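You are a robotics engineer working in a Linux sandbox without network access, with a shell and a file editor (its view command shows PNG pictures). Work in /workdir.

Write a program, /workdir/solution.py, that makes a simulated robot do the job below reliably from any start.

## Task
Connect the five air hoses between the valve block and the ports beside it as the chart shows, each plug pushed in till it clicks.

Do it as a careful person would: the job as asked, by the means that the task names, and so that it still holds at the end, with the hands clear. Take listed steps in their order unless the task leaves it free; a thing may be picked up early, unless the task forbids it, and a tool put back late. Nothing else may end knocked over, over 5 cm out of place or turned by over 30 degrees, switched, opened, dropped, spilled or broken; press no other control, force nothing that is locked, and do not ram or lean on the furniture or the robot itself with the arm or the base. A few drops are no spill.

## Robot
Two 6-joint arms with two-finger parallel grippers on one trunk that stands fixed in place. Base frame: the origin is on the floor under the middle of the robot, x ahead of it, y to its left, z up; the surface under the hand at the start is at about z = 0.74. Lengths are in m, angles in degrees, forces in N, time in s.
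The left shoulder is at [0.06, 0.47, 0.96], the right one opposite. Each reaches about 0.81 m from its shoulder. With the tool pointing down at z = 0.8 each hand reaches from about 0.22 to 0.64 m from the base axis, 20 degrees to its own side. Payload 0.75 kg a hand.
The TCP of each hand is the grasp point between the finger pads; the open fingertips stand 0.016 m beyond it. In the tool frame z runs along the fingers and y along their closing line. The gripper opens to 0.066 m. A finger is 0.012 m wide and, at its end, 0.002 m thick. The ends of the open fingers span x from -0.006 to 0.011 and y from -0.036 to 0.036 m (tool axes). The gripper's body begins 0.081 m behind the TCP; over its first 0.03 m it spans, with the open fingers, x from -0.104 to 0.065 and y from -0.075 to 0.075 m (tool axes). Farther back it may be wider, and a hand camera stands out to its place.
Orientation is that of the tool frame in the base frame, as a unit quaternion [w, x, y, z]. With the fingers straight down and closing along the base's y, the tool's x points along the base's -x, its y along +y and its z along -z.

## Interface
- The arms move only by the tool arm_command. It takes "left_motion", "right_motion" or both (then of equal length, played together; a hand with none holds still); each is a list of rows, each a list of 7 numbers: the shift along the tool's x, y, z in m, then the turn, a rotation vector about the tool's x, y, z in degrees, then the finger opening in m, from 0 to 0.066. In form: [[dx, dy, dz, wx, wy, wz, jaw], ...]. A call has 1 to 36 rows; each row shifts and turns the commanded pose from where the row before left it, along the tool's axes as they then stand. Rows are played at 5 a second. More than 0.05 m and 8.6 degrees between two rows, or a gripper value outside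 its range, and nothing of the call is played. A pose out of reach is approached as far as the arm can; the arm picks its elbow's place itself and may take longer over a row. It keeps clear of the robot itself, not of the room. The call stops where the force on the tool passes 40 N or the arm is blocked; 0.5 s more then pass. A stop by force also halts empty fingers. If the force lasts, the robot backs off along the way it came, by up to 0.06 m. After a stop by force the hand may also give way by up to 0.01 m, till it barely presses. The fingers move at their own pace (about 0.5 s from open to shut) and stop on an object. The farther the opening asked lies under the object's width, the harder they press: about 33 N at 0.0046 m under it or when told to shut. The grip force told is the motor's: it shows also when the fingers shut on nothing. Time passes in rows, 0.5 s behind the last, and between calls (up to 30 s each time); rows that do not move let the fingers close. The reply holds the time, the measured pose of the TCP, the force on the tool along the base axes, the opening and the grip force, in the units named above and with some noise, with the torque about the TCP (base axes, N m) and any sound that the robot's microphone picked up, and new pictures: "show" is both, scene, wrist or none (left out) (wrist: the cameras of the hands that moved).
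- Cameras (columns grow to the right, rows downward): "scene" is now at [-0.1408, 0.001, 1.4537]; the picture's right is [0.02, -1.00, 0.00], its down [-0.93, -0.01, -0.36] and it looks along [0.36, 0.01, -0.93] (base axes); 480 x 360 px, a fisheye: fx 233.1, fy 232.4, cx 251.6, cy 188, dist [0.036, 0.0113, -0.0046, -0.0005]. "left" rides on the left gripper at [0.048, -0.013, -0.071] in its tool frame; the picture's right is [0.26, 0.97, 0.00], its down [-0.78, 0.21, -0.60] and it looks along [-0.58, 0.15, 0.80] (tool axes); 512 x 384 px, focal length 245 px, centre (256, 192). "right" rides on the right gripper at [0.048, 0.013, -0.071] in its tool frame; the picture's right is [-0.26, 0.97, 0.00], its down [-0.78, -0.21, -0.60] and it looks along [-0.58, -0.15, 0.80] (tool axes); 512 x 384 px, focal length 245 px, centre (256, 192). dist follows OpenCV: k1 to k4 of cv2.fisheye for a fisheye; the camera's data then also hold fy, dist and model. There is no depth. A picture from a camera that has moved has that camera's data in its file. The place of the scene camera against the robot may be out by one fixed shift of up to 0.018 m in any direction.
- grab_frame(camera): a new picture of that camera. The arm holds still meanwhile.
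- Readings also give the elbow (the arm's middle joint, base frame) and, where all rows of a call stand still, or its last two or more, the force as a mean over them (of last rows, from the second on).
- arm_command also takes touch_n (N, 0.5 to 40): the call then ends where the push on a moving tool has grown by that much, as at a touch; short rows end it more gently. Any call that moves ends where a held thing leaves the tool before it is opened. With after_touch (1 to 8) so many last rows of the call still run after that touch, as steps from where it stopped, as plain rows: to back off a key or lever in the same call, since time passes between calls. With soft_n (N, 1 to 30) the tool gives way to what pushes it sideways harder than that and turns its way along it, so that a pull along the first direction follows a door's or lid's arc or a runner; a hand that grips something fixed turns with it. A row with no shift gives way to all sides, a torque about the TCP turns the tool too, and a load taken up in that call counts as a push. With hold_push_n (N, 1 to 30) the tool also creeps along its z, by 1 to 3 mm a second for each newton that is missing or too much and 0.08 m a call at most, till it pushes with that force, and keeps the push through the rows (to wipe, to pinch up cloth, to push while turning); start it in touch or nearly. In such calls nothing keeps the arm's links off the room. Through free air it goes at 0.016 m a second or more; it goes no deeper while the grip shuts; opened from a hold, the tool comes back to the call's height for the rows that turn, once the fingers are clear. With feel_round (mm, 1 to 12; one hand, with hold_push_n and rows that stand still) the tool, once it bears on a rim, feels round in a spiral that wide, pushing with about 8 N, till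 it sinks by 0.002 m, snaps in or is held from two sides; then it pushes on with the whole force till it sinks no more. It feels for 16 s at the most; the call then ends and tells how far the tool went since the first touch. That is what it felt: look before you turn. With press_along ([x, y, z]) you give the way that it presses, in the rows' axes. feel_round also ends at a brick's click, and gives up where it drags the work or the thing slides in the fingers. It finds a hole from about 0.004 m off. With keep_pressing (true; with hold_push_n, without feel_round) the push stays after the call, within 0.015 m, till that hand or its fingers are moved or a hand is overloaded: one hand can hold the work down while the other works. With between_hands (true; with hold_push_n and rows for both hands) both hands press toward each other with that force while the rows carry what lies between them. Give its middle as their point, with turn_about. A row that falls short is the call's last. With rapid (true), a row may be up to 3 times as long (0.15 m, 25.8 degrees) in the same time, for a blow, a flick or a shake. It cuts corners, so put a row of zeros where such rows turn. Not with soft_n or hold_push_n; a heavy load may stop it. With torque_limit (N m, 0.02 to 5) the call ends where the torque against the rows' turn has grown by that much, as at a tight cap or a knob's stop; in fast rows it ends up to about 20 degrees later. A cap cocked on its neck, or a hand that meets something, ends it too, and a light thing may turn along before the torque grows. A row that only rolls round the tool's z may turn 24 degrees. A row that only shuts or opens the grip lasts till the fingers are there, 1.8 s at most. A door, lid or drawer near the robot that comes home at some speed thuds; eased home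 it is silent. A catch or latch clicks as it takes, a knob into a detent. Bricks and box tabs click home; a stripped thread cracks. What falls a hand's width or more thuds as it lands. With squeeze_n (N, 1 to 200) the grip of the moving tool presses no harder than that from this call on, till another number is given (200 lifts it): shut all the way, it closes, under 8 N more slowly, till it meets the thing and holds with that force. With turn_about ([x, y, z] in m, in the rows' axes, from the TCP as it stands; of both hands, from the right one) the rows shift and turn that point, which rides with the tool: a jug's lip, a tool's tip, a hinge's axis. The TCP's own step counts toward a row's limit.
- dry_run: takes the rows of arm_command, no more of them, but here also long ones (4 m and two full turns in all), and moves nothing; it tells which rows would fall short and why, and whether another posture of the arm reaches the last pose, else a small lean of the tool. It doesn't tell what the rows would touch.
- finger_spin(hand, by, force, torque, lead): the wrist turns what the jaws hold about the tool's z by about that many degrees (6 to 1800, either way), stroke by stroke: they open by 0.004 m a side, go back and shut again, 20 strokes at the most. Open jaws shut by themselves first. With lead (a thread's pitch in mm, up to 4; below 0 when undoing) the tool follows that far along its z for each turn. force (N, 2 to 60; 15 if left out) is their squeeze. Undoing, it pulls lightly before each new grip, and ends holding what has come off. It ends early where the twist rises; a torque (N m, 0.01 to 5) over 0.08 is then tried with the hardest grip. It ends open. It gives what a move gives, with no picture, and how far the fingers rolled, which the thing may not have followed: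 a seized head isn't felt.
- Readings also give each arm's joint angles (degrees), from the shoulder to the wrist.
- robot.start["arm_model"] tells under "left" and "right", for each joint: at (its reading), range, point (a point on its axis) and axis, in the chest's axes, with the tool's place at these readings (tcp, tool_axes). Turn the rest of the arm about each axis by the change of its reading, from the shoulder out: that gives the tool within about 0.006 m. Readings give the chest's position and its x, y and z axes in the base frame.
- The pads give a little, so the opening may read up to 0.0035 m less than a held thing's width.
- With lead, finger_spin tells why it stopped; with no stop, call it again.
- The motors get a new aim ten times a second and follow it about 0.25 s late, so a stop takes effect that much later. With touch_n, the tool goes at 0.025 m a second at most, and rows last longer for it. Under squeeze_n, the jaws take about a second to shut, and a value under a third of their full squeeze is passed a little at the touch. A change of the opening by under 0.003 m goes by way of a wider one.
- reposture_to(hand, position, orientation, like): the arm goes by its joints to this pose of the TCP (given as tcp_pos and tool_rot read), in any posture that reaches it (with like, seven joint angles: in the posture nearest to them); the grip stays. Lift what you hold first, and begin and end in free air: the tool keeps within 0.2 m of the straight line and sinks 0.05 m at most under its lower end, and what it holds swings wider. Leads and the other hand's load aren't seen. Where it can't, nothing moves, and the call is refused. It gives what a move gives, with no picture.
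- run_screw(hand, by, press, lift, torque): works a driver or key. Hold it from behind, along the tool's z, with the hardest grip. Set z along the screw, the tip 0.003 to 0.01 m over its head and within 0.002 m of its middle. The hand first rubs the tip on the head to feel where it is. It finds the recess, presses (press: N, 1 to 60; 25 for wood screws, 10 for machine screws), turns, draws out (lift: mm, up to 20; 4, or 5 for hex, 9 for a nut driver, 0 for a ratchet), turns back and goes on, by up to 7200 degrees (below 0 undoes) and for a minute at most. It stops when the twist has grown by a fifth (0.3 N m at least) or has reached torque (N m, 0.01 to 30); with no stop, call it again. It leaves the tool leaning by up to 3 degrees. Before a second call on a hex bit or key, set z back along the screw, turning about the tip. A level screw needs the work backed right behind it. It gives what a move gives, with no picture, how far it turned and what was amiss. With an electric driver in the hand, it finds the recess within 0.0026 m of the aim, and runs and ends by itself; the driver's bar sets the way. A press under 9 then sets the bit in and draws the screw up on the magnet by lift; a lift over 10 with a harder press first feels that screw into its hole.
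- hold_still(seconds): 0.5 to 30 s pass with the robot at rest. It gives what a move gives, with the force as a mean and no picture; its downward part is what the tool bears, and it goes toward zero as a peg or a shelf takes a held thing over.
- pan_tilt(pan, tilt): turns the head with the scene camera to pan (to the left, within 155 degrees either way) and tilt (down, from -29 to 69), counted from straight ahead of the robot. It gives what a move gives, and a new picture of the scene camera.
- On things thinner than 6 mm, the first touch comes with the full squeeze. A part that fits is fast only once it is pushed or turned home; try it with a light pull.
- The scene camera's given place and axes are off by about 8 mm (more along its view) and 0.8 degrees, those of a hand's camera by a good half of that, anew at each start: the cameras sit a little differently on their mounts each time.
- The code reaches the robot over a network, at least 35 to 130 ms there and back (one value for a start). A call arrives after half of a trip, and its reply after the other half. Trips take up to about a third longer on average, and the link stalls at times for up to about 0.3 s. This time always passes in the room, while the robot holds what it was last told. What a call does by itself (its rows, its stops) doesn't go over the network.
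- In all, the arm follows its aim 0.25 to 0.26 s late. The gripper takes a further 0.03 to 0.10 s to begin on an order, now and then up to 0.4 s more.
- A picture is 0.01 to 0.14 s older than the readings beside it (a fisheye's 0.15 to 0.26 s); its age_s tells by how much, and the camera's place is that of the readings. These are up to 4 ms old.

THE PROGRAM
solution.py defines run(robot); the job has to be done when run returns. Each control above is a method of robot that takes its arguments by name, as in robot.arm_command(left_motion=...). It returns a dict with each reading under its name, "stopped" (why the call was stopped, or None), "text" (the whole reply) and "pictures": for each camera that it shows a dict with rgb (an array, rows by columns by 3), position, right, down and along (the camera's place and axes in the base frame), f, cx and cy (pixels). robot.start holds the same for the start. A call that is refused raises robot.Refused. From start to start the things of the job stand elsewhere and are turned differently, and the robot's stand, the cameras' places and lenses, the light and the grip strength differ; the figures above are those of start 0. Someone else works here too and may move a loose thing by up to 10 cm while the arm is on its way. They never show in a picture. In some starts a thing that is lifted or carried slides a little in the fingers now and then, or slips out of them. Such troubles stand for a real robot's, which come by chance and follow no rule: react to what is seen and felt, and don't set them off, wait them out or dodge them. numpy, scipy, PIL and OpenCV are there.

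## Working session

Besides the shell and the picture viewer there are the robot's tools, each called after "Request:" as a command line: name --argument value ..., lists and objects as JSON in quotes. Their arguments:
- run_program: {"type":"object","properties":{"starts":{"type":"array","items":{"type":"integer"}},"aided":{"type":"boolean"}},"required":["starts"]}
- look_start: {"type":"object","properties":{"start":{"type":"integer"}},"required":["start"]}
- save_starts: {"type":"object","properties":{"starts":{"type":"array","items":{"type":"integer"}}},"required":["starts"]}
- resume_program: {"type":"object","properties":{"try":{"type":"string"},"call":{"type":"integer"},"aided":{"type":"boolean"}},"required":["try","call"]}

Start 0 reads:
time: 0.0
left_tcp_pos: [0.3355, 0.1102, 1.051]
left_tool_rot: [-0.004, 0.002, 1.0, 0.006]
left_contact_force: [-0.1, -0.2, 0.0]
left_moment: [-0.02, 0.05, -0.03]
left_opening: 0.066
left_grasp_force: 0.0
left_joint angles: [52.6, 19.9, 0.0, 64.6, 0.0, 96.4, 52.3]
left_elbow: [0.1559, 0.345, 1.222]
right_tcp_pos: [0.3113, -0.1671, 1.1102]
right_tool_rot: [-0.003, -0.003, 1.0, -0.006]
right_contact_force: [0.0, -1.0, -0.1]
right_moment: [0.0, -0.02, -0.04]
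right_opening: 0.066
right_grasp_force: 0.1
right_joint angles: [50.4, 8.4, 0.0, 69.7, -0.1, 102.7, 50.0]
right_elbow: [0.1261, -0.391, 1.2481]
chest position: [0.0001, 0.0001, 0.9601]
chest axes: [[1.0, 0.0004, 0.0], [-0.0004, 1.0, 0.0], [0.0, 0.0, 1.0]]
head pan, tilt: [0.9, 68.8]
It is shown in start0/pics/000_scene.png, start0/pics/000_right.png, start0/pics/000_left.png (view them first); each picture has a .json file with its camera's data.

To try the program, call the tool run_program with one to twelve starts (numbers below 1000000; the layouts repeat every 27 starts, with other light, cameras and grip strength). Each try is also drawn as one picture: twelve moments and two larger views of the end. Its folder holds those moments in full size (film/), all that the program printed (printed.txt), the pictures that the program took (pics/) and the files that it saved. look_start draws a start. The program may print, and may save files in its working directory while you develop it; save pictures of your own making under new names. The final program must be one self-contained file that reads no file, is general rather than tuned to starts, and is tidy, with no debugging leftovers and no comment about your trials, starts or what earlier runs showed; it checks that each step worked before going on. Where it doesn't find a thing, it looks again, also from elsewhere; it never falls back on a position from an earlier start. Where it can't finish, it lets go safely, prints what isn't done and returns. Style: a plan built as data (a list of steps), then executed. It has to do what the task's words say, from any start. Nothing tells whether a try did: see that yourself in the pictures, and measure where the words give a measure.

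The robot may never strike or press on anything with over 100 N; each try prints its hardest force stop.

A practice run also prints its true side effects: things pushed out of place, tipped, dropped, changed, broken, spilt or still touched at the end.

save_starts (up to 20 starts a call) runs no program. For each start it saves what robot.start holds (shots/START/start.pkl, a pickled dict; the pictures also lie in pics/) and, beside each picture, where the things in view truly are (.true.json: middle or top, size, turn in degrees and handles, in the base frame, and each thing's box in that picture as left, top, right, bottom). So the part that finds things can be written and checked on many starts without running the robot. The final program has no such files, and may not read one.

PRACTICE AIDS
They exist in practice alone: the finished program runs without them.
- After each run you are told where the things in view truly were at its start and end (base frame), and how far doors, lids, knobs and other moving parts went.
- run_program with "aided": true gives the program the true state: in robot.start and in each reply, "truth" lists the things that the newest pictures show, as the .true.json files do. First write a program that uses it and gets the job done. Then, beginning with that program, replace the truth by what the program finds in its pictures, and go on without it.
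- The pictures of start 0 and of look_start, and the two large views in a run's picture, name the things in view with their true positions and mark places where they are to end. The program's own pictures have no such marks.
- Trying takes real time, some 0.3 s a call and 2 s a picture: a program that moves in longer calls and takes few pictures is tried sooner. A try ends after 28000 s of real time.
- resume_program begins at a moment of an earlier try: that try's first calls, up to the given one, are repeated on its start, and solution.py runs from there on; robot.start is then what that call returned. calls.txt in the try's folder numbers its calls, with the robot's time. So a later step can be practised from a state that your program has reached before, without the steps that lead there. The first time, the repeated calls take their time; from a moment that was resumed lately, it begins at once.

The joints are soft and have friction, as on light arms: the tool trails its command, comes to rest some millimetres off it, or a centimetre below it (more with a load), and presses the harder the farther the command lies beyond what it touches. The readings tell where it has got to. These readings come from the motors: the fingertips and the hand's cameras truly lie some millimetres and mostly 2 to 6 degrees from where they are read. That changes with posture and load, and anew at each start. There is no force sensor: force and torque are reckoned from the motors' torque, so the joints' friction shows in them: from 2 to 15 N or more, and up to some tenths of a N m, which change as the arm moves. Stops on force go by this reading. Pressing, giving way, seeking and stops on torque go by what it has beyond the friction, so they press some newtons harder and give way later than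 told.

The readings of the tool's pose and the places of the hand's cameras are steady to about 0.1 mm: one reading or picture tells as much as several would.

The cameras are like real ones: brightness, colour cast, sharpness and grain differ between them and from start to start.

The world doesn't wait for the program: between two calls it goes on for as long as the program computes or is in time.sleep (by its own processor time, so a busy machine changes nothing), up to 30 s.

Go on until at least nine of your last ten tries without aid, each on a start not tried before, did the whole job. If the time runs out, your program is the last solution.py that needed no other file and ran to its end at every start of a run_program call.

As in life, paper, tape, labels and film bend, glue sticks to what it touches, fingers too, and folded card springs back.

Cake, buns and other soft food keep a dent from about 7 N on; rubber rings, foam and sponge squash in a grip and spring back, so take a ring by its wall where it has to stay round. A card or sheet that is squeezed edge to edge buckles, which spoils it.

```bash
cd /workdir; ls -laR . | head -50; for f in start0/pics/*.json; do echo $f; cat $f; echo; done; nproc; python3 -c "import cv2, scipy, numpy; print(cv2.__version__, scipy.__version__, numpy.__version__)"
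```

```text
.:
total 16
drwxr-xr-x  4 agent agent 4096 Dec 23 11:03 .
drwxr-xr-x 22 root  root  4096 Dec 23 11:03 ..
drwxr-xr-x  2 agent agent 4096 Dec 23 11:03 pics
drwxr-xr-x  3 agent agent 4096 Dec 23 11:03 start0

./pics:
total 8
drwxr-xr-x 2 agent agent 4096 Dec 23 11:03 .
drwxr-xr-x 4 agent agent 4096 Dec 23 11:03 ..

./start0:
total 12
drwxr-xr-x 3 agent agent 4096 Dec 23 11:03 .
drwxr-xr-x 4 agent agent 4096 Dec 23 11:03 ..
drwxr-xr-x 2 agent agent 4096 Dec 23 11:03 pics

./start0/pics:
total 848
drwxr-xr-x 2 agent agent   4096 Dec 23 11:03 .
drwxr-xr-x 3 agent agent   4096 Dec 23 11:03 ..
-rw-r--r-- 1 agent agent    196 Jan  1  1970 000_left.json
-rw-r--r-- 1 agent agent 273475 Jan  1  1970 000_left.png
-rw-r--r-- 1 agent agent    197 Jan  1  1970 000_right.json
-rw-r--r-- 1 agent agent 327381 Jan  1  1970 000_right.png
-rw-r--r-- 1 agent agent    272 Jan  1  1970 000_scene.json
-rw-r--r-- 1 agent agent 244470 Jan  1  1970 000_scene.png
start0/pics/000_left.json
{"position": [0.2889, 0.0966, 1.1214], "right": [-0.2529, 0.9674, 0.0132], "down": [0.7818, 0.1964, 0.5917], "along": [0.5698, 0.16, -0.8061], "f": 245.2, "cx": 256.0, "cy": 192.0, "age_s": 0.103}
start0/pics/000_right.json
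{"position": [0.2634, -0.1534, 1.182], "right": [0.251, 0.9679, -0.014], "down": [0.7813, -0.194, 0.5932], "along": [0.5715, -0.1597, -0.8049], "f": 245.2, "cx": 256.0, "cy": 192.0, "age_s": 0.109}
start0/pics/000_scene.json
{"position": [-0.1408, 0.001, 1.4537], "right": [0.0161, -0.9999, 0.0], "down": [-0.9319, -0.015, -0.3624], "along": [0.3623, 0.0058, -0.932], "f": 233.1, "cx": 251.6, "cy": 188.0, "fy": 232.4, "dist": [0.036, 0.0113, -0.0046, -0.0005], "model": "fisheye", "age_s": 0.196}
2
4.12.0 1.16.1 2.3.5
```

View /workdir/start0/pics/000_scene.png

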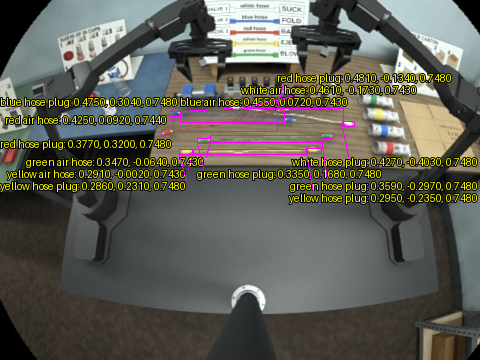

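View /workdir/start0/pics/000_right.png

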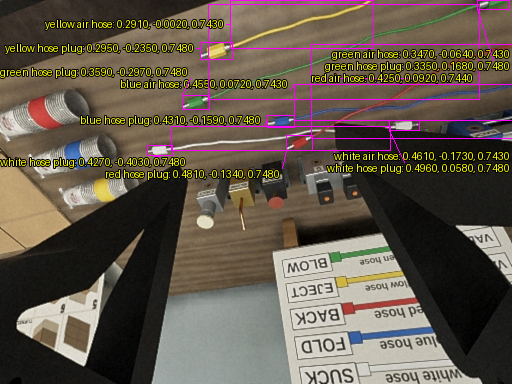

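View /workdir/start0/pics/000_left.png

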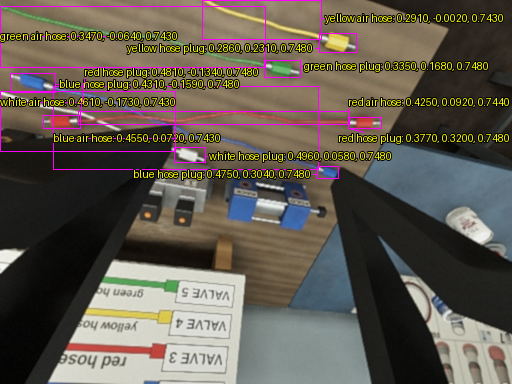

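Request:
save_starts --starts '[0,1,2,3,4,5,6,7,8,9,10,11,12,13,14,15,16,17,18,19]'

```text
shots/0: start.pkl, pics/000_scene.true.json, pics/000_right.true.json, pics/000_left.true.json
shots/1: start.pkl, pics/000_scene.true.json, pics/000_right.true.json, pics/000_left.true.json
shots/2: start.pkl, pics/000_scene.true.json, pics/000_right.true.json, pics/000_left.true.json
shots/3: start.pkl, pics/000_scene.true.json, pics/000_right.true.json, pics/000_left.true.json
shots/4: start.pkl, pics/000_scene.true.json, pics/000_right.true.json, pics/000_left.true.json
shots/5: start.pkl, pics/000_scene.true.json, pics/000_right.true.json, pics/000_left.true.json
shots/6: start.pkl, pics/000_scene.true.json, pics/000_right.true.json, pics/000_left.true.json
shots/7: start.pkl, pics/000_scene.true.json, pics/000_right.true.json, pics/000_left.true.json
shots/8: start.pkl, pics/000_scene.true.json, pics/000_right.true.json, pics/000_left.true.json
shots/9: start.pkl, pics/000_scene.true.json, pics/000_right.true.json, pics/000_left.true.json
shots/10: start.pkl, pics/000_scene.true.json, pics/000_right.true.json, pics/000_left.true.json
shots/11: start.pkl, pics/000_scene.true.json, pics/000_right.true.json, pics/000_left.true.json
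shots/12: start.pkl, pics/000_scene.true.json, pics/000_right.true.json, pics/000_left.true.json
shots/13: start.pkl, pics/000_scene.true.json, pics/000_right.true.json, pics/000_left.true.json
shots/14: start.pkl, pics/000_scene.true.json, pics/000_right.true.json, pics/000_left.true.json
shots/15: start.pkl, pics/000_scene.true.json, pics/000_right.true.json, pics/000_left.true.json
shots/16: start.pkl, pics/000_scene.true.json, pics/000_right.true.json, pics/000_left.true.json
shots/17: start.pkl, pics/000_scene.true.json, pics/000_right.true.json, pics/000_left.true.json
shots/18: start.pkl, pics/000_scene.true.json, pics/000_right.true.json, pics/000_left.true.json
shots/19: start.pkl, pics/000_scene.true.json, pics/000_right.true.json, pics/000_left.true.json
```

Request:
look_start --start 1

```text
time: 0.0
left_tcp_pos: [0.3291, 0.2572, 1.1199]
left_tool_rot: [-0.006, 0.001, 1.0, 0.003]
left_contact_force: [-0.1, 0.3, -0.3]
left_moment: [0.02, 0.0, 0.0]
left_opening: 0.066
left_grasp_force: 0.0
left_joint angles: [38.3, -1.5, 0.0, 80.3, 0.1, 102.1, 38.1]
left_elbow: [0.1, 0.438, 1.2611]
right_tcp_pos: [0.3507, -0.0369, 1.0163]
right_tool_rot: [-0.004, -0.003, 1.0, -0.007]
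right_contact_force: [-0.7, 0.1, 0.7]
right_moment: [0.05, 0.01, 0.02]
right_opening: 0.066
right_grasp_force: 0.0
right_joint angles: [56.1, 37.5, 0.0, 42.0, 0.0, 101.5, 55.8]
right_elbow: [0.188, -0.2792, 1.162]
chest position: [0.0, -0.0001, 0.96]
chest axes: [[1.0, 0.0, 0.0], [0.0, 1.0, 0.0], [0.0, 0.0, 1.0]]
head pan, tilt: [-17.5, 68.8]
pictures: runs/002_start1/pics/000_scene.png, runs/002_start1/pics/000_right.png, runs/002_start1/pics/000_left.png
```

```bash
cd /workdir; ls shots/0 shots/0/pics; cat shots/0/pics/000_scene.true.json; echo; python3 -c "
import pickle
d=pickle.load(open('shots/0/start.pkl','rb'))
for k,v in d.items():
    if k=='pictures':
        for c,p in v.items(): print(c,{a:(b if a!='rgb' else b.shape) for a,b in p.items()})
    else: print(k,repr(v))
"; pip list 2>/dev/null; fc-list | head; free -g
```

```text
shots/0:
pics
start.pkl

shots/0/pics:
000_left.json
000_left.png
000_left.true.json
000_right.json
000_right.png
000_right.true.json
000_scene.json
000_scene.png
000_scene.true.json
{"time_s": 0.0, "things": [{"name": "blue air hose", "centre": [0.455, 0.072, 0.743], "corners": [[0.432, -0.137, 0.748], [0.432, -0.137, 0.748], [0.472, 0.281, 0.748], [0.472, 0.281, 0.748]], "top_z": 0.748, "box": [180, 111, 284, 122]}, {"name": "blue hose plug", "centre": [0.475, 0.304, 0.748], "size": [0.016, 0.016, 0.05], "yaw": 173.0, "tilt": 90, "foot_top_z": [0.74, 0.756], "box": [169, 111, 181, 116]}, {"name": "blue hose plug", "centre": [0.431, -0.159, 0.748], "size": [0.016, 0.016, 0.05], "yaw": 176.0, "tilt": 90, "foot_top_z": [0.74, 0.756]}, {"name": "white air hose", "centre": [0.461, -0.173, 0.743], "corners": [[0.431, -0.381, 0.748], [0.431, -0.381, 0.748], [0.492, 0.035, 0.748], [0.492, 0.035, 0.748]], "top_z": 0.748, "box": [241, 108,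 343, 123]}, {"name": "white hose plug", "centre": [0.496, 0.058, 0.748], "size": [0.016, 0.016, 0.05], "yaw": 172.0, "tilt": 90, "foot_top_z": [0.74, 0.756]}, {"name": "white hose plug", "centre": [0.427, -0.403, 0.748], "size": [0.016, 0.016, 0.05], "yaw": 172.0, "tilt": 90, "foot_top_z": [0.74, 0.756], "box": [342, 121, 354, 126]}, {"name": "red air hose", "centre": [0.425, 0.092, 0.744], "corners": [[0.382, 0.298, 0.748], [0.475, -0.111, 0.748], [0.475, -0.111, 0.748], [0.382, 0.298, 0.748]], "top_z": 0.748, "box": [173, 111, 277, 131]}, {"name": "red hose plug", "centre": [0.377, 0.32, 0.748], "size": [0.016, 0.016, 0.05], "yaw": -167.0, "tilt": 90, "foot_top_z": [0.74, 0.756], "box": [161, 129, 173, 135]}, {"name": "red hose plug", "centre": [0.481, -0.134, 0.748], "size": [0.016, 0.016, 0.05], "yaw": -165.0, "tilt": 90, "foot_top_z": [0.74, 0.756], "box": [277, 108, 289, 113]}, {"name": "green air hose", "centre": [0.347, -0.064, 0.743], "corners": [[0.336, 0.145, 0.748], [0.358, -0.274, 0.748], [0.358, -0.274, 0.748], [0.336, 0.145, 0.748]], "top_z": 0.748, "box": [210, 135, 321, 142]}, {"name": "green hose plug", "centre": [0.335, 0.168, 0.748], "size": [0.016, 0.016, 0.05], "yaw": -177.0, "tilt": 90, "foot_top_z": [0.74, 0.756], "box": [197, 138, 210, 143]}, {"name": "green hose plug", "centre": [0.359, -0.297, 0.748], "size": [0.016, 0.016, 0.05], "yaw": -177.0, "tilt": 90, "foot_top_z": [0.74, 0.756], "box": [321, 133, 333, 138]}, {"name": "yellow air hose", "centre": [0.291, -0.002, 0.743], "corners": [[0.287, 0.208, 0.748], [0.294, -0.212, 0.748], [0.294, -0.212, 0.748], [0.287, 0.208, 0.748]], "top_z": 0.748, "box": [192, 149, 307, 154]}, {"name": "yellow hose plug", "centre": [0.286, 0.231, 0.748], "size": [0.016, 0.016, 0.05], "yaw": -179.0, "tilt": 90,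 "foot_top_z": [0.74, 0.756], "box": [179, 149, 193, 154]}, {"name": "yellow hose plug", "centre": [0.295, -0.235, 0.748], "size": [0.016, 0.016, 0.05], "yaw": -179.0, "tilt": 90, "foot_top_z": [0.74, 0.756], "box": [306, 148, 321, 153]}]}
stopped None
text 'time: 0.0\nleft_tcp_pos: [0.3355, 0.1102, 1.051]\nleft_tool_rot: [-0.004, 0.002, 1.0, 0.006]\nleft_contact_force: [-0.1, -0.2, 0.0]\nleft_moment: [-0.02, 0.05, -0.03]\nleft_opening: 0.066\nleft_grasp_force: 0.0\nleft_joint angles: [52.6, 19.9, 0.0, 64.6, 0.0, 96.4, 52.3]\nleft_elbow: [0.1559, 0.345, 1.222]\nright_tcp_pos: [0.3113, -0.1671, 1.1102]\nright_tool_rot: [-0.003, -0.003, 1.0, -0.006]\nright_contact_force: [0.0, -1.0, -0.1]\nright_moment: [0.0, -0.02, -0.04]\nright_opening: 0.066\nright_grasp_force: 0.1\nright_joint angles: [50.4, 8.4, 0.0, 69.7, -0.1, 102.7, 50.0]\nright_elbow: [0.1261, -0.391, 1.2481]\nchest position: [0.0001, 0.0001, 0.9601]\nchest axes: [[1.0, 0.0004, 0.0], [-0.0004, 1.0, 0.0], [0.0, 0.0, 1.0]]\nhead pan, tilt: [0.9, 68.8]'
time 0.0
left_tcp_pos [0.3355, 0.1102, 1.051]
left_tool_rot [-0.004, 0.002, 1.0, 0.006]
left_contact_force [-0.1, -0.2, 0.0]
left_moment [-0.02, 0.05, -0.03]
left_opening 0.066
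left_grasp_force 0.0
left_joint angles [52.6, 19.9, 0.0, 64.6, 0.0, 96.4, 52.3]
left_elbow [0.1559, 0.345, 1.222]
right_tcp_pos [0.3113, -0.1671, 1.1102]
right_tool_rot [-0.003, -0.003, 1.0, -0.006]
right_contact_force [0.0, -1.0, -0.1]
right_moment [0.0, -0.02, -0.04]
right_opening 0.066
right_grasp_force 0.1
right_joint angles [50.4, 8.4, 0.0, 69.7, -0.1, 102.7, 50.0]
right_elbow [0.1261, -0.391, 1.2481]
chest position [0.0001, 0.0001, 0.9601]
chest axes [[1.0, 0.0004, 0.0], [-0.0004, 1.0, 0.0], [0.0, 0.0, 1.0]]
head pan, tilt [0.9, 68.8]
scene {'position': array([-1.4080e-01,  1.0000e-03,  1.4537e+00]), 'right': array([ 0.0161, -0.9999,  0.    ]), 'down': array([-0.9319, -0.015 , -0.3624]), 'along': array([ 0.3623,  0.0058, -0.932 ]), 'f': 233.1, 'cx': 251.6, 'cy': 188.0, 'fy': 232.4, 'dist': array([ 0.036 ,  0.0113, -0.0046, -0.0005]), 'model': 'fisheye', 'age_s': 0.196, 'rgb': (360, 480, 3)}
right {'position': array([ 0.2634, -0.1534,  1.182 ]), 'right': array([ 0.251 ,  0.9679, -0.014 ]), 'down': array([ 0.7813, -0.194 ,  0.5932]), 'along': array([ 0.5715, -0.1597, -0.8049]), 'f': 245.2, 'cx': 256.0, 'cy': 192.0, 'age_s': 0.109, 'rgb': (384, 512, 3)}
left {'position': array([0.2889, 0.0966, 1.1214]), 'right': array([-0.2529,  0.9674,  0.0132]), 'down': array([0.7818, 0.1964, 0.5917]), 'along': array([ 0.5698,  0.16  , -0.8061]), 'f': 245.2, 'cx': 256.0, 'cy': 192.0, 'age_s': 0.103, 'rgb': (384, 512, 3)}
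arm_model {'left': {'at': [52.58, 19.87, 0.0, 64.63, 0.0, 96.39, 52.34], 'range': [[-175.0, 175.0], [-104.0, 70.0], [0.0, 0.0], [2.0, 178.0], [-175.0, 175.0], [-105.0, 126.0], [-175.0, 175.0]], 'point': [[0.06, 0.47, -0.048], [0.06, 0.47, 0.0], [0.06, 0.47, 0.0], [0.156, 0.3446, 0.2619], [0.277, 0.1864, 0.2811], [0.3374, 0.1074, 0.2907], [0.3365, 0.1087, 0.186]], 'axis': [[0.0, 0.0, -1.0], [0.7942, 0.6077, 0.0], [0.0, 0.0, 0.0], [0.7942, 0.6077, 0.0], [-0.6048, 0.7905, -0.096], [0.7942, 0.6077, 0.0], [0.0093, -0.0122, 0.9999]], 'slides': [False, False, False, False, False, False, False], 'tcp': [0.3357, 0.1098, 0.091], 'tool_axes': [[-1.0, 0.0034, 0.0086], [0.0035, 0.9999, 0.0122], [-0.0085, 0.0122, -0.9999]]}, 'right': {'at': [50.39, 8.35, 0.0, 69.75, -0.1, 102.67, 50.03], 'range': [[-175.0, 175.0], [-104.0, 70.0], [0.0, 0.0], [2.0, 178.0], [-175.0, 175.0], [-105.0, 126.0], [-175.0, 175.0]], 'point': [[0.06, -0.47, -0.0481], [0.06, -0.47, 0.0], [0.06, -0.47, 0.0], [0.1254, -0.391, 0.2882], [0.2501, -0.2403, 0.3294], [0.3125, -0.1649, 0.35], [0.3118, -0.1661, 0.2453]], 'axis': [[0.0, 0.0, 1.0], [-0.7703, 0.6376, 0.0], [0.0, 0.0, 0.0], [-0.7703, 0.6376, 0.0], [0.6239, 0.7538, 0.2062], [-0.7701, 0.6379, -0.0016], [-0.0073, -0.0114, -0.9999]], 'slides': [False, False, False, False, False, False, False], 'tcp': [0.3112, -0.1672, 0.1503], 'tool_axes': [[-1.0, -0.0049, 0.0066], [-0.005, 0.9999, -0.0114], [-0.0065, -0.0114, -0.9999]]}}
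               total        used        free      shared  buff/cache   available
Mem:               3           0           3           0           0           3
Swap:              0           0           0bash: fc-list: command not found
```

Request:
save_starts --starts '[20,21,22,23,24,25,26]'

```text
shots/20: start.pkl, pics/000_scene.true.json, pics/000_right.true.json, pics/000_left.true.json
shots/21: start.pkl, pics/000_scene.true.json, pics/000_right.true.json, pics/000_left.true.json
shots/22: start.pkl, pics/000_scene.true.json, pics/000_right.true.json, pics/000_left.true.json
shots/23: start.pkl, pics/000_scene.true.json, pics/000_right.true.json, pics/000_left.true.json
shots/24: start.pkl, pics/000_scene.true.json, pics/000_right.true.json, pics/000_left.true.json
shots/25: start.pkl, pics/000_scene.true.json, pics/000_right.true.json, pics/000_left.true.json
shots/26: start.pkl, pics/000_scene.true.json, pics/000_right.true.json, pics/000_left.true.json
```

View /workdir/v/m0.png

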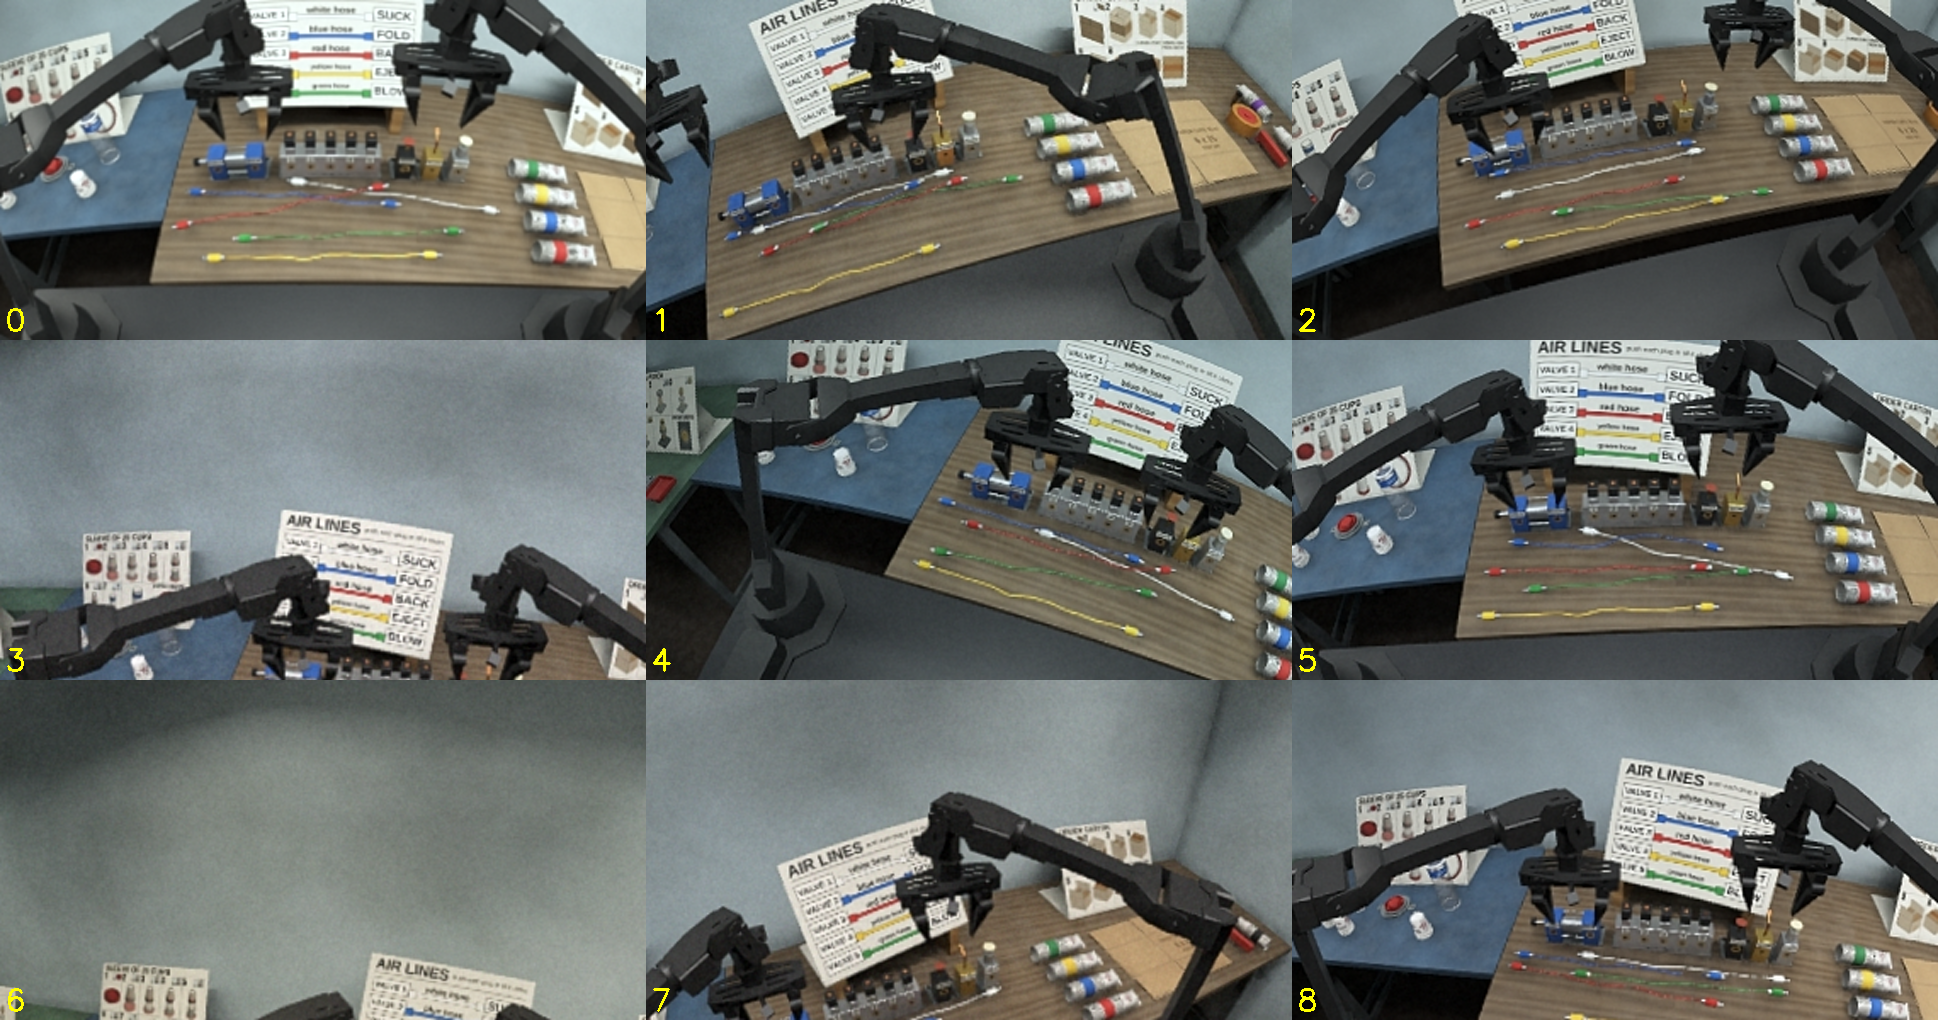

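View /workdir/v/m1.png

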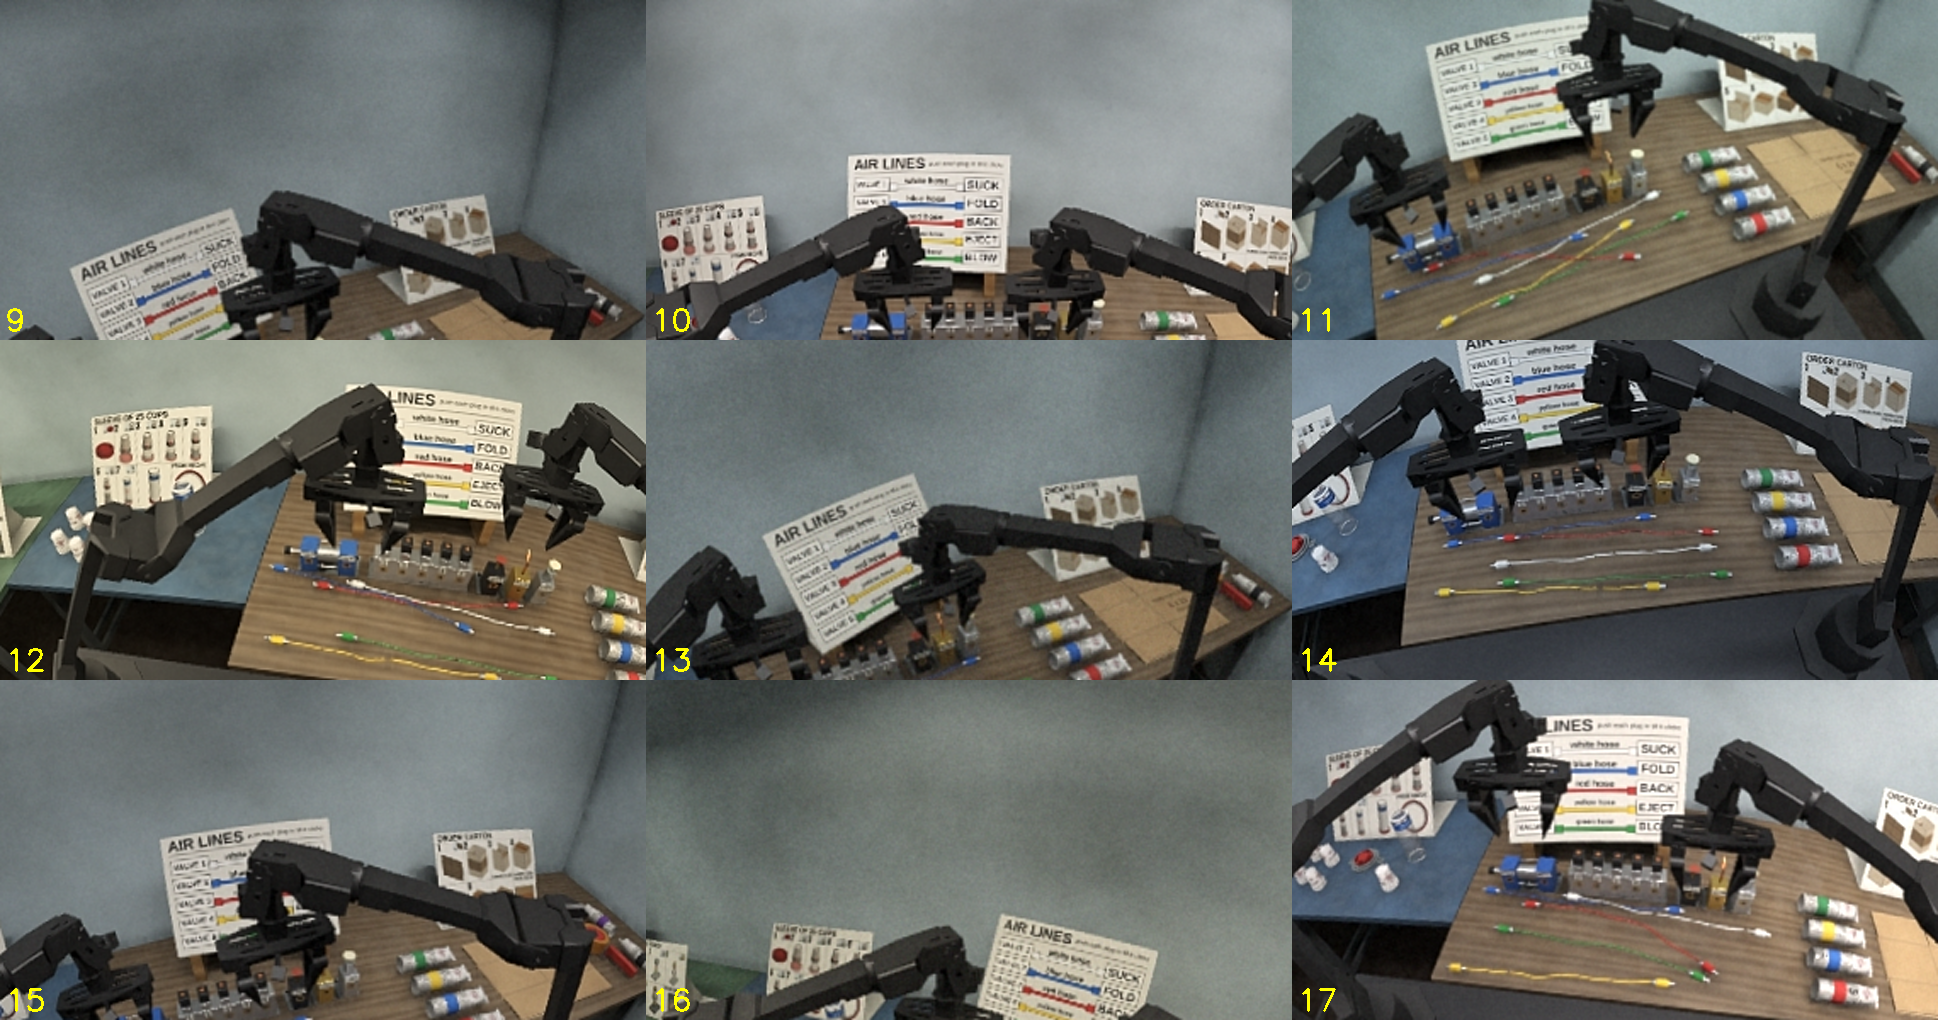

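View /workdir/v/m2.png

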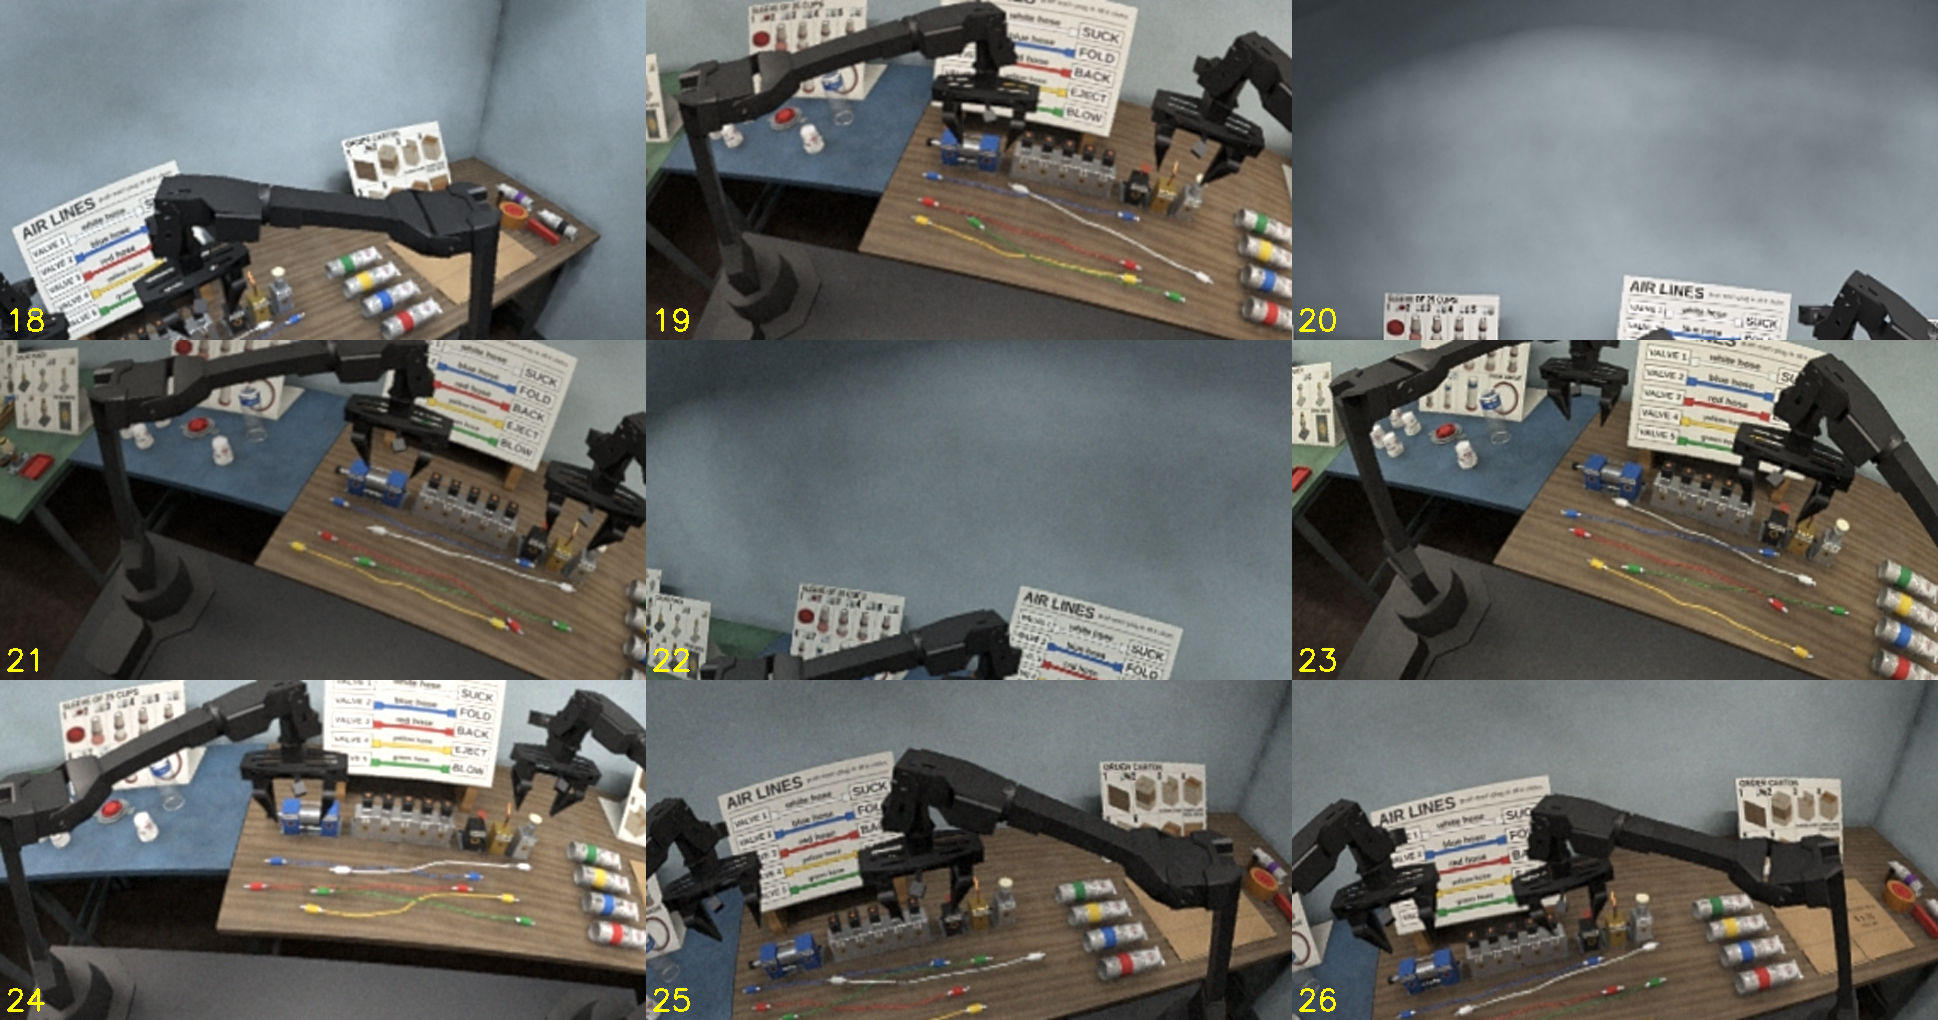

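```bash
cd /workdir; cat > base.py <<'E'
import numpy as np, cv2, pickle, time
from scipy.spatial.transform import Rotation as Rot
np.set_printoptions(precision=4, suppress=True, linewidth=160)
DOWN = np.diag([-1.0, 1.0, -1.0])
def tool_rot(yaw, pitch=0.0):
    "pitch>0: fingers lean forward"
    return Rot.from_euler('z', yaw, degrees=True).as_matrix() @ Rot.from_euler('y', -pitch, degrees=True).as_matrix() @ DOWN
def q2m(q): return Rot.from_quat([q[1], q[2], q[3], q[0]]).as_matrix()
class Bot:
    def __init__(s, robot):
        s.r = robot; s.last = dict(robot.start); s.log=[]
        s.cmd = {h: s.pose(h) for h in ('left','right')}
        s.jaw = {h: s.last[h+'_opening'] for h in ('left','right')}
    def pose(s, h): return np.array(s.last[h+'_tcp_pos']), q2m(s.last[h+'_tool_rot'])
    def take(s, rep, tag=''):
        s.last.update(rep); s.log.append((tag, rep)); return rep
    def rows(s, h, p, R, jaw, step=0.04, ang=8, n=None):
        p0, R0 = s.cmd[h]
        rv = Rot.from_matrix(R0.T @ R).as_rotvec()
        if n is None: n = max(1, int(np.ceil(np.linalg.norm(p-p0)/step)), int(np.ceil(np.degrees(np.linalg.norm(rv))/ang)))
        out=[]; Rc=R0
        for i in range(n):
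            out.append([*map(float, Rc.T @ (p-p0)/n), *map(float, np.degrees(rv)/n), float(jaw)])
            Rc = Rc @ Rot.from_rotvec(rv/n).as_matrix()
        return out
    def move(s, h, p, R=None, jaw=None, step=0.04, tag='', still=0, **kw):
        p=np.array(p,float)
        if R is None: R=s.cmd[h][1]
        if jaw is not None: s.jaw[h]=jaw
        rows=s.rows(h,p,R,s.jaw[h],step)+[[0,0,0,0,0,0,s.jaw[h]]]*still
        rep=s.take(s.r.arm_command(**{h+'_motion':rows}, **kw), tag)
        s.cmd[h]=(p,R)
        pm,Rm=s.pose(h)
        print(tag,h,'t',rep['time'],'cmd',p,'err',(pm-p)*1000,'rot',np.degrees(Rot.from_matrix(Rm@R.T).as_rotvec()),'F',rep.get(h+'_contact_force'),'open',rep.get(h+'_opening'),rep.get(h+'_grasp_force'),'stop',rep['stopped'], rep.get(h+'_joint angles'))
        return rep
    def save(s): pickle.dump(s.log, open('log.pkl','wb'))
E
cat base.py > solution.py; cat >> solution.py <<'E'
def run(robot):
    b=Bot(robot)
    print([a for a in dir(robot) if not a.startswith('_')])
    try:
        r=b.move('left',[0.25,0.45,1.0],tool_rot(0)); print(r['text'])
        b.move('right',[0.25,-0.45,1.0],tool_rot(0))
        r=b.take(robot.pan_tilt(pan=0,tilt=48)); print(r['text'])
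        for y in (0.22,0.05):
            b.move('left',[0.42,y,0.85],tool_rot(0,25),show='wrist')
            b.move('left',[0.47,y,0.81],tool_rot(0,25),show='wrist')
        b.move('left',[0.25,0.45,1.0],tool_rot(0))
        for y in (-0.2,-0.05):
            b.move('right',[0.42,y,0.85],tool_rot(0,25),show='wrist')
            b.move('right',[0.47,y,0.81],tool_rot(0,25),show='wrist')
        r=b.take(robot.grab_frame(camera='right')); print(r['text'], r.keys())
    finally: b.save()
E
```

```text
(no output)
```

Request:
run_program --starts '[0]' --aided true

```text
start 0: the program ran to its end; ended at 21 s after 13 calls; force stops 0; side effects: none; picture: runs/004_start0/film.png
truly, at the start (base frame, m): blue air hose middle [0.455, 0.072, 0.743]; blue hose plug middle [0.475, 0.304, 0.748], turned 173.0 degrees; blue hose plug middle [0.431, -0.159, 0.748], turned 176.0 degrees; white air hose middle [0.461, -0.173, 0.743]; white hose plug middle [0.496, 0.058, 0.748], turned 172.0 degrees; white hose plug middle [0.427, -0.403, 0.748], turned 172.0 degrees; red air hose middle [0.425, 0.092, 0.744]; red hose plug middle [0.377, 0.32, 0.748], turned -167.0 degrees; red hose plug middle [0.481, -0.134, 0.748], turned -165.0 degrees; green air hose middle [0.347, -0.064, 0.743]; green hose plug middle [0.335, 0.168, 0.748], turned -177.0 degrees; green hose plug middle [0.359, -0.297, 0.748], turned -177.0 degrees; yellow air hose middle [0.291, -0.002, 0.743]; yellow hose plug middle [0.286, 0.231, 0.748], turned -179.0 degrees; yellow hose plug middle [0.295, -0.235, 0.748], turned -179.0 degrees
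truly, at the end (base frame, m): blue air hose middle [0.455, 0.072, 0.743]; blue hose plug middle [0.431, -0.159, 0.748], turned 176.0 degrees; white air hose middle [0.461, -0.173, 0.743]; white hose plug middle [0.496, 0.058, 0.748], turned 172.0 degrees; red air hose middle [0.425, 0.092, 0.744]; red hose plug middle [0.377, 0.32, 0.748], turned -167.0 degrees; red hose plug middle [0.481, -0.134, 0.748], turned -165.0 degrees; green air hose middle [0.347, -0.064, 0.743]; green hose plug middle [0.335, 0.168, 0.748], turned -177.0 degrees; green hose plug middle [0.359, -0.297, 0.748], turned -177.0 degrees; yellow air hose middle [0.291, -0.002, 0.743]; yellow hose plug middle [0.286, 0.231, 0.748], turned -179.0 degrees; yellow hose plug middle [0.295, -0.235, 0.748], turned -179.0 degrees; air line chart middle [0.764, -0.02, 0.923], turned -89.0 degrees; five-cup stack middle [0.52, 0.63, 0.773], turned -115.0 degrees; stiff clear sleeve middle [0.64, 0.595, 0.819], turned -90.0 degrees
-0.45  1.  ] err [1.2 1.8 1.6] rot [0.4584 0.2292 0.1146] F [3.5, 0.1, 1.7] open 0.066 0.1 stop None [6.0, -30.9, 0.0, 129.9, 0.5, 81.3, 5.8]
time: 5.8
left_tcp_pos: [0.2507, 0.4494, 1.0011]
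left_tool_rot: [-0.002, 0.0, 1.0, -0.006]
left_contact_force: [2.3, -0.1, 0.2]
left_moment: [0.06, 0.07, 0.0]
left_opening: 0.066
left_grasp_force: 0.1
left_joint angles: [5.5, -31.1, 0.0, 130.0, 0.7, 81.3, 5.3]
left_elbow: [-0.0431, 0.4799, 1.2479]
right_tcp_pos: [0.2507, -0.4483, 1.0012]
right_tool_rot: [-0.002, 0.0, 1.0, 0.005]
right_contact_force: [2.7, 0.2, 1.4]
right_moment: [-0.08, 0.12, 0.01]
right_opening: 0.066
right_grasp_force: 0.0
right_joint angles: [5.9, -31.0, 0.0, 130.0, 0.6, 81.2, 5.8]
right_elbow: [-0.043, -0.481, 1.248]
chest position: [0.0001, 0.0001, 0.9601]
chest axes: [[1.0, 0.0, 0.0], [0.0, 1.0, 0.0], [0.0, 0.0, 1.0]]
head pan, tilt: [-0.1, 48.0]
 left t 8.2 cmd [0.42 0.22 0.85] err [-0.6  0.6  2.3] rot [-0.4102  0.6263  0.2613] F [-1.8, 3.0, 1.2] open 0.066 0.0 stop None [41.9, 17.0, 0.0, 113.7, -29.0, 34.1, 64.2]
 left t 9.1 cmd [0.47 0.22 0.81] err [-0.7  0.8  3.9] rot [-0.0992  0.5143  0.4476] F [-3.1, 1.7, 0.6] open 0.066 0.1 stop None [37.4, 27.3, 0.0, 105.4, -29.4, 30.8, 61.1]
 left t 10.7 cmd [0.42 0.05 0.85] err [-0.9  3.5  2.9] rot [-0.1246 -0.07   -0.4972] F [-2.7, 4.2, 0.3] open 0.066 0.1 stop None [56.6, 36.9, 0.0, 78.8, -26.2, 52.7, 70.1]
 left t 11.7 cmd [0.47 0.05 0.81] err [1.6 3.1 2.1] rot [0.2859 0.1784 0.298 ] F [-3.1, 4.2, 0.6] open 0.066 0.1 stop None [51.9, 46.9, 0.0, 68.4, -25.1, 51.8, 65.6]
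 left t 14.8 cmd [0.25 0.45 1.  ] err [ 1.7 -3.  -1.9] rot [-0.6875 -0.5729  0.    ] F [2.5, 0.1, 1.1] open 0.066 0.1 stop None [6.3, -31.4, 0.0, 130.8, 0.6, 79.9, 6.1]
 right t 17.2 cmd [ 0.42 -0.2   0.85] err [-3.8 -0.7  3. ] rot [ 0.1615  0.4023 -0.199 ] F [-1.9, -2.0, 0.9] open 0.066 0.1 stop None [44.6, 18.5, 0.0, 111.0, -29.4, 36.1, 66.5]
 right t 18.1 cmd [ 0.47 -0.2   0.81] err [-3.2 -1.3  2.3] rot [ 0.1615  0.2903 -0.1989] F [-2.0, -1.4, 1.7] open 0.066 0.1 stop None [39.7, 28.8, 0.0, 103.0, -29.9, 32.2, 63.1]
 right t 19.7 cmd [ 0.42 -0.05  0.85] err [-2.8 -1.2  3.8] rot [ 0.0127 -0.07    0.4724] F [-2.0, -4.9, -0.7] open 0.066 0.1 stop None [56.9, 37.0, 0.0, 78.4, -26.2, 53.0, 70.1]
 right t 20.6 cmd [ 0.47 -0.05  0.81] err [ 1.1 -4.6  2.2] rot [-0.2859  0.1784 -0.298 ] F [-3.7, -4.6, 1.5] open 0.066 0.0 stop None [51.8, 46.6, 0.0, 68.9, -25.1, 51.6, 65.5]
taken dict_keys(['stopped', 'text', 'taken', 'truth', 'pictures'])
```

```bash
cd /workdir; ls runs/004_start0 runs/004_start0/*/; cat runs/004_start0/calls.txt; head -3 runs/004_start0/printed.txt
cat > show.py <<'E'
import sys,cv2,numpy as np,glob
# show.py out cols scale files...   (wrist pictures are turned upright)
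out,cols,sc=sys.argv[1],int(sys.argv[2]),float(sys.argv[3])
ims=[]
for f in sys.argv[4:]:
    im=cv2.imread(f)
    if 'left' in f or 'right' in f: im=im[::-1,::-1]
    im=cv2.resize(im,(int(512*sc),int(384*sc)),interpolation=cv2.INTER_CUBIC)
    cv2.putText(im,f.split('/')[-1][:-4],(5,18),0,0.6,(0,255,255),2); ims.append(im)
while len(ims)%cols: ims.append(ims[0]*0)
cv2.imwrite(out,np.vstack([np.hstack(ims[i:i+cols]) for i in range(0,len(ims),cols)]))
E
python3 show.py v/a.png 2 1.8 runs/004_start0/pics/00[1-9]*left.png;python3 show.py v/b.png 2 1.8 $(ls runs/004_start0/pics/0*right.png | sed -n 2,5p)
```

```text
runs/004_start0:
calls.txt
film
film.png
log.pkl
pics
printed.txt
solution.py

runs/004_start0/film/:
00_0s.png
01_0s.png
02_6s.png
03_6s.png
04_6s.png
05_12s.png
06_12s.png
07_17s.png
08_17s.png
09_17s.png
10_21s.png
11_21s.png

runs/004_start0/pics/:
000_left.json
000_left.png
000_right.json
000_right.png
000_scene.json
000_scene.png
003_scene.json
003_scene.png
004_left.json
004_left.png
005_left.json
005_left.png
006_left.json
006_left.png
007_left.json
007_left.png
010_right.json
010_right.png
012_right.json
012_right.png
013_right.json
013_right.png
014_right.json
014_right.png
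015_right.json
015_right.png
1 2.4 s arm_command
2 4.5 s arm_command
3 5.8 s pan_tilt
4 8.2 s arm_command
5 9.1 s arm_command
6 10.7 s arm_command
7 11.7 s arm_command
8 14.8 s arm_command
9 17.2 s arm_command
10 18.1 s arm_command
11 19.7 s arm_command
12 20.6 s arm_command
13 20.7 s grab_frame
['Refused', 'start']
 left t 2.4 cmd [0.25 0.45 1.  ] err [ 1.  -0.9  1.6] rot [-0.573   0.2292  0.    ] F [3.0, -0.6, 1.5] open 0.066 0.0 stop None [5.6, -31.0, 0.0, 129.9, 0.6, 81.3, 5.4]
time: 2.4
```

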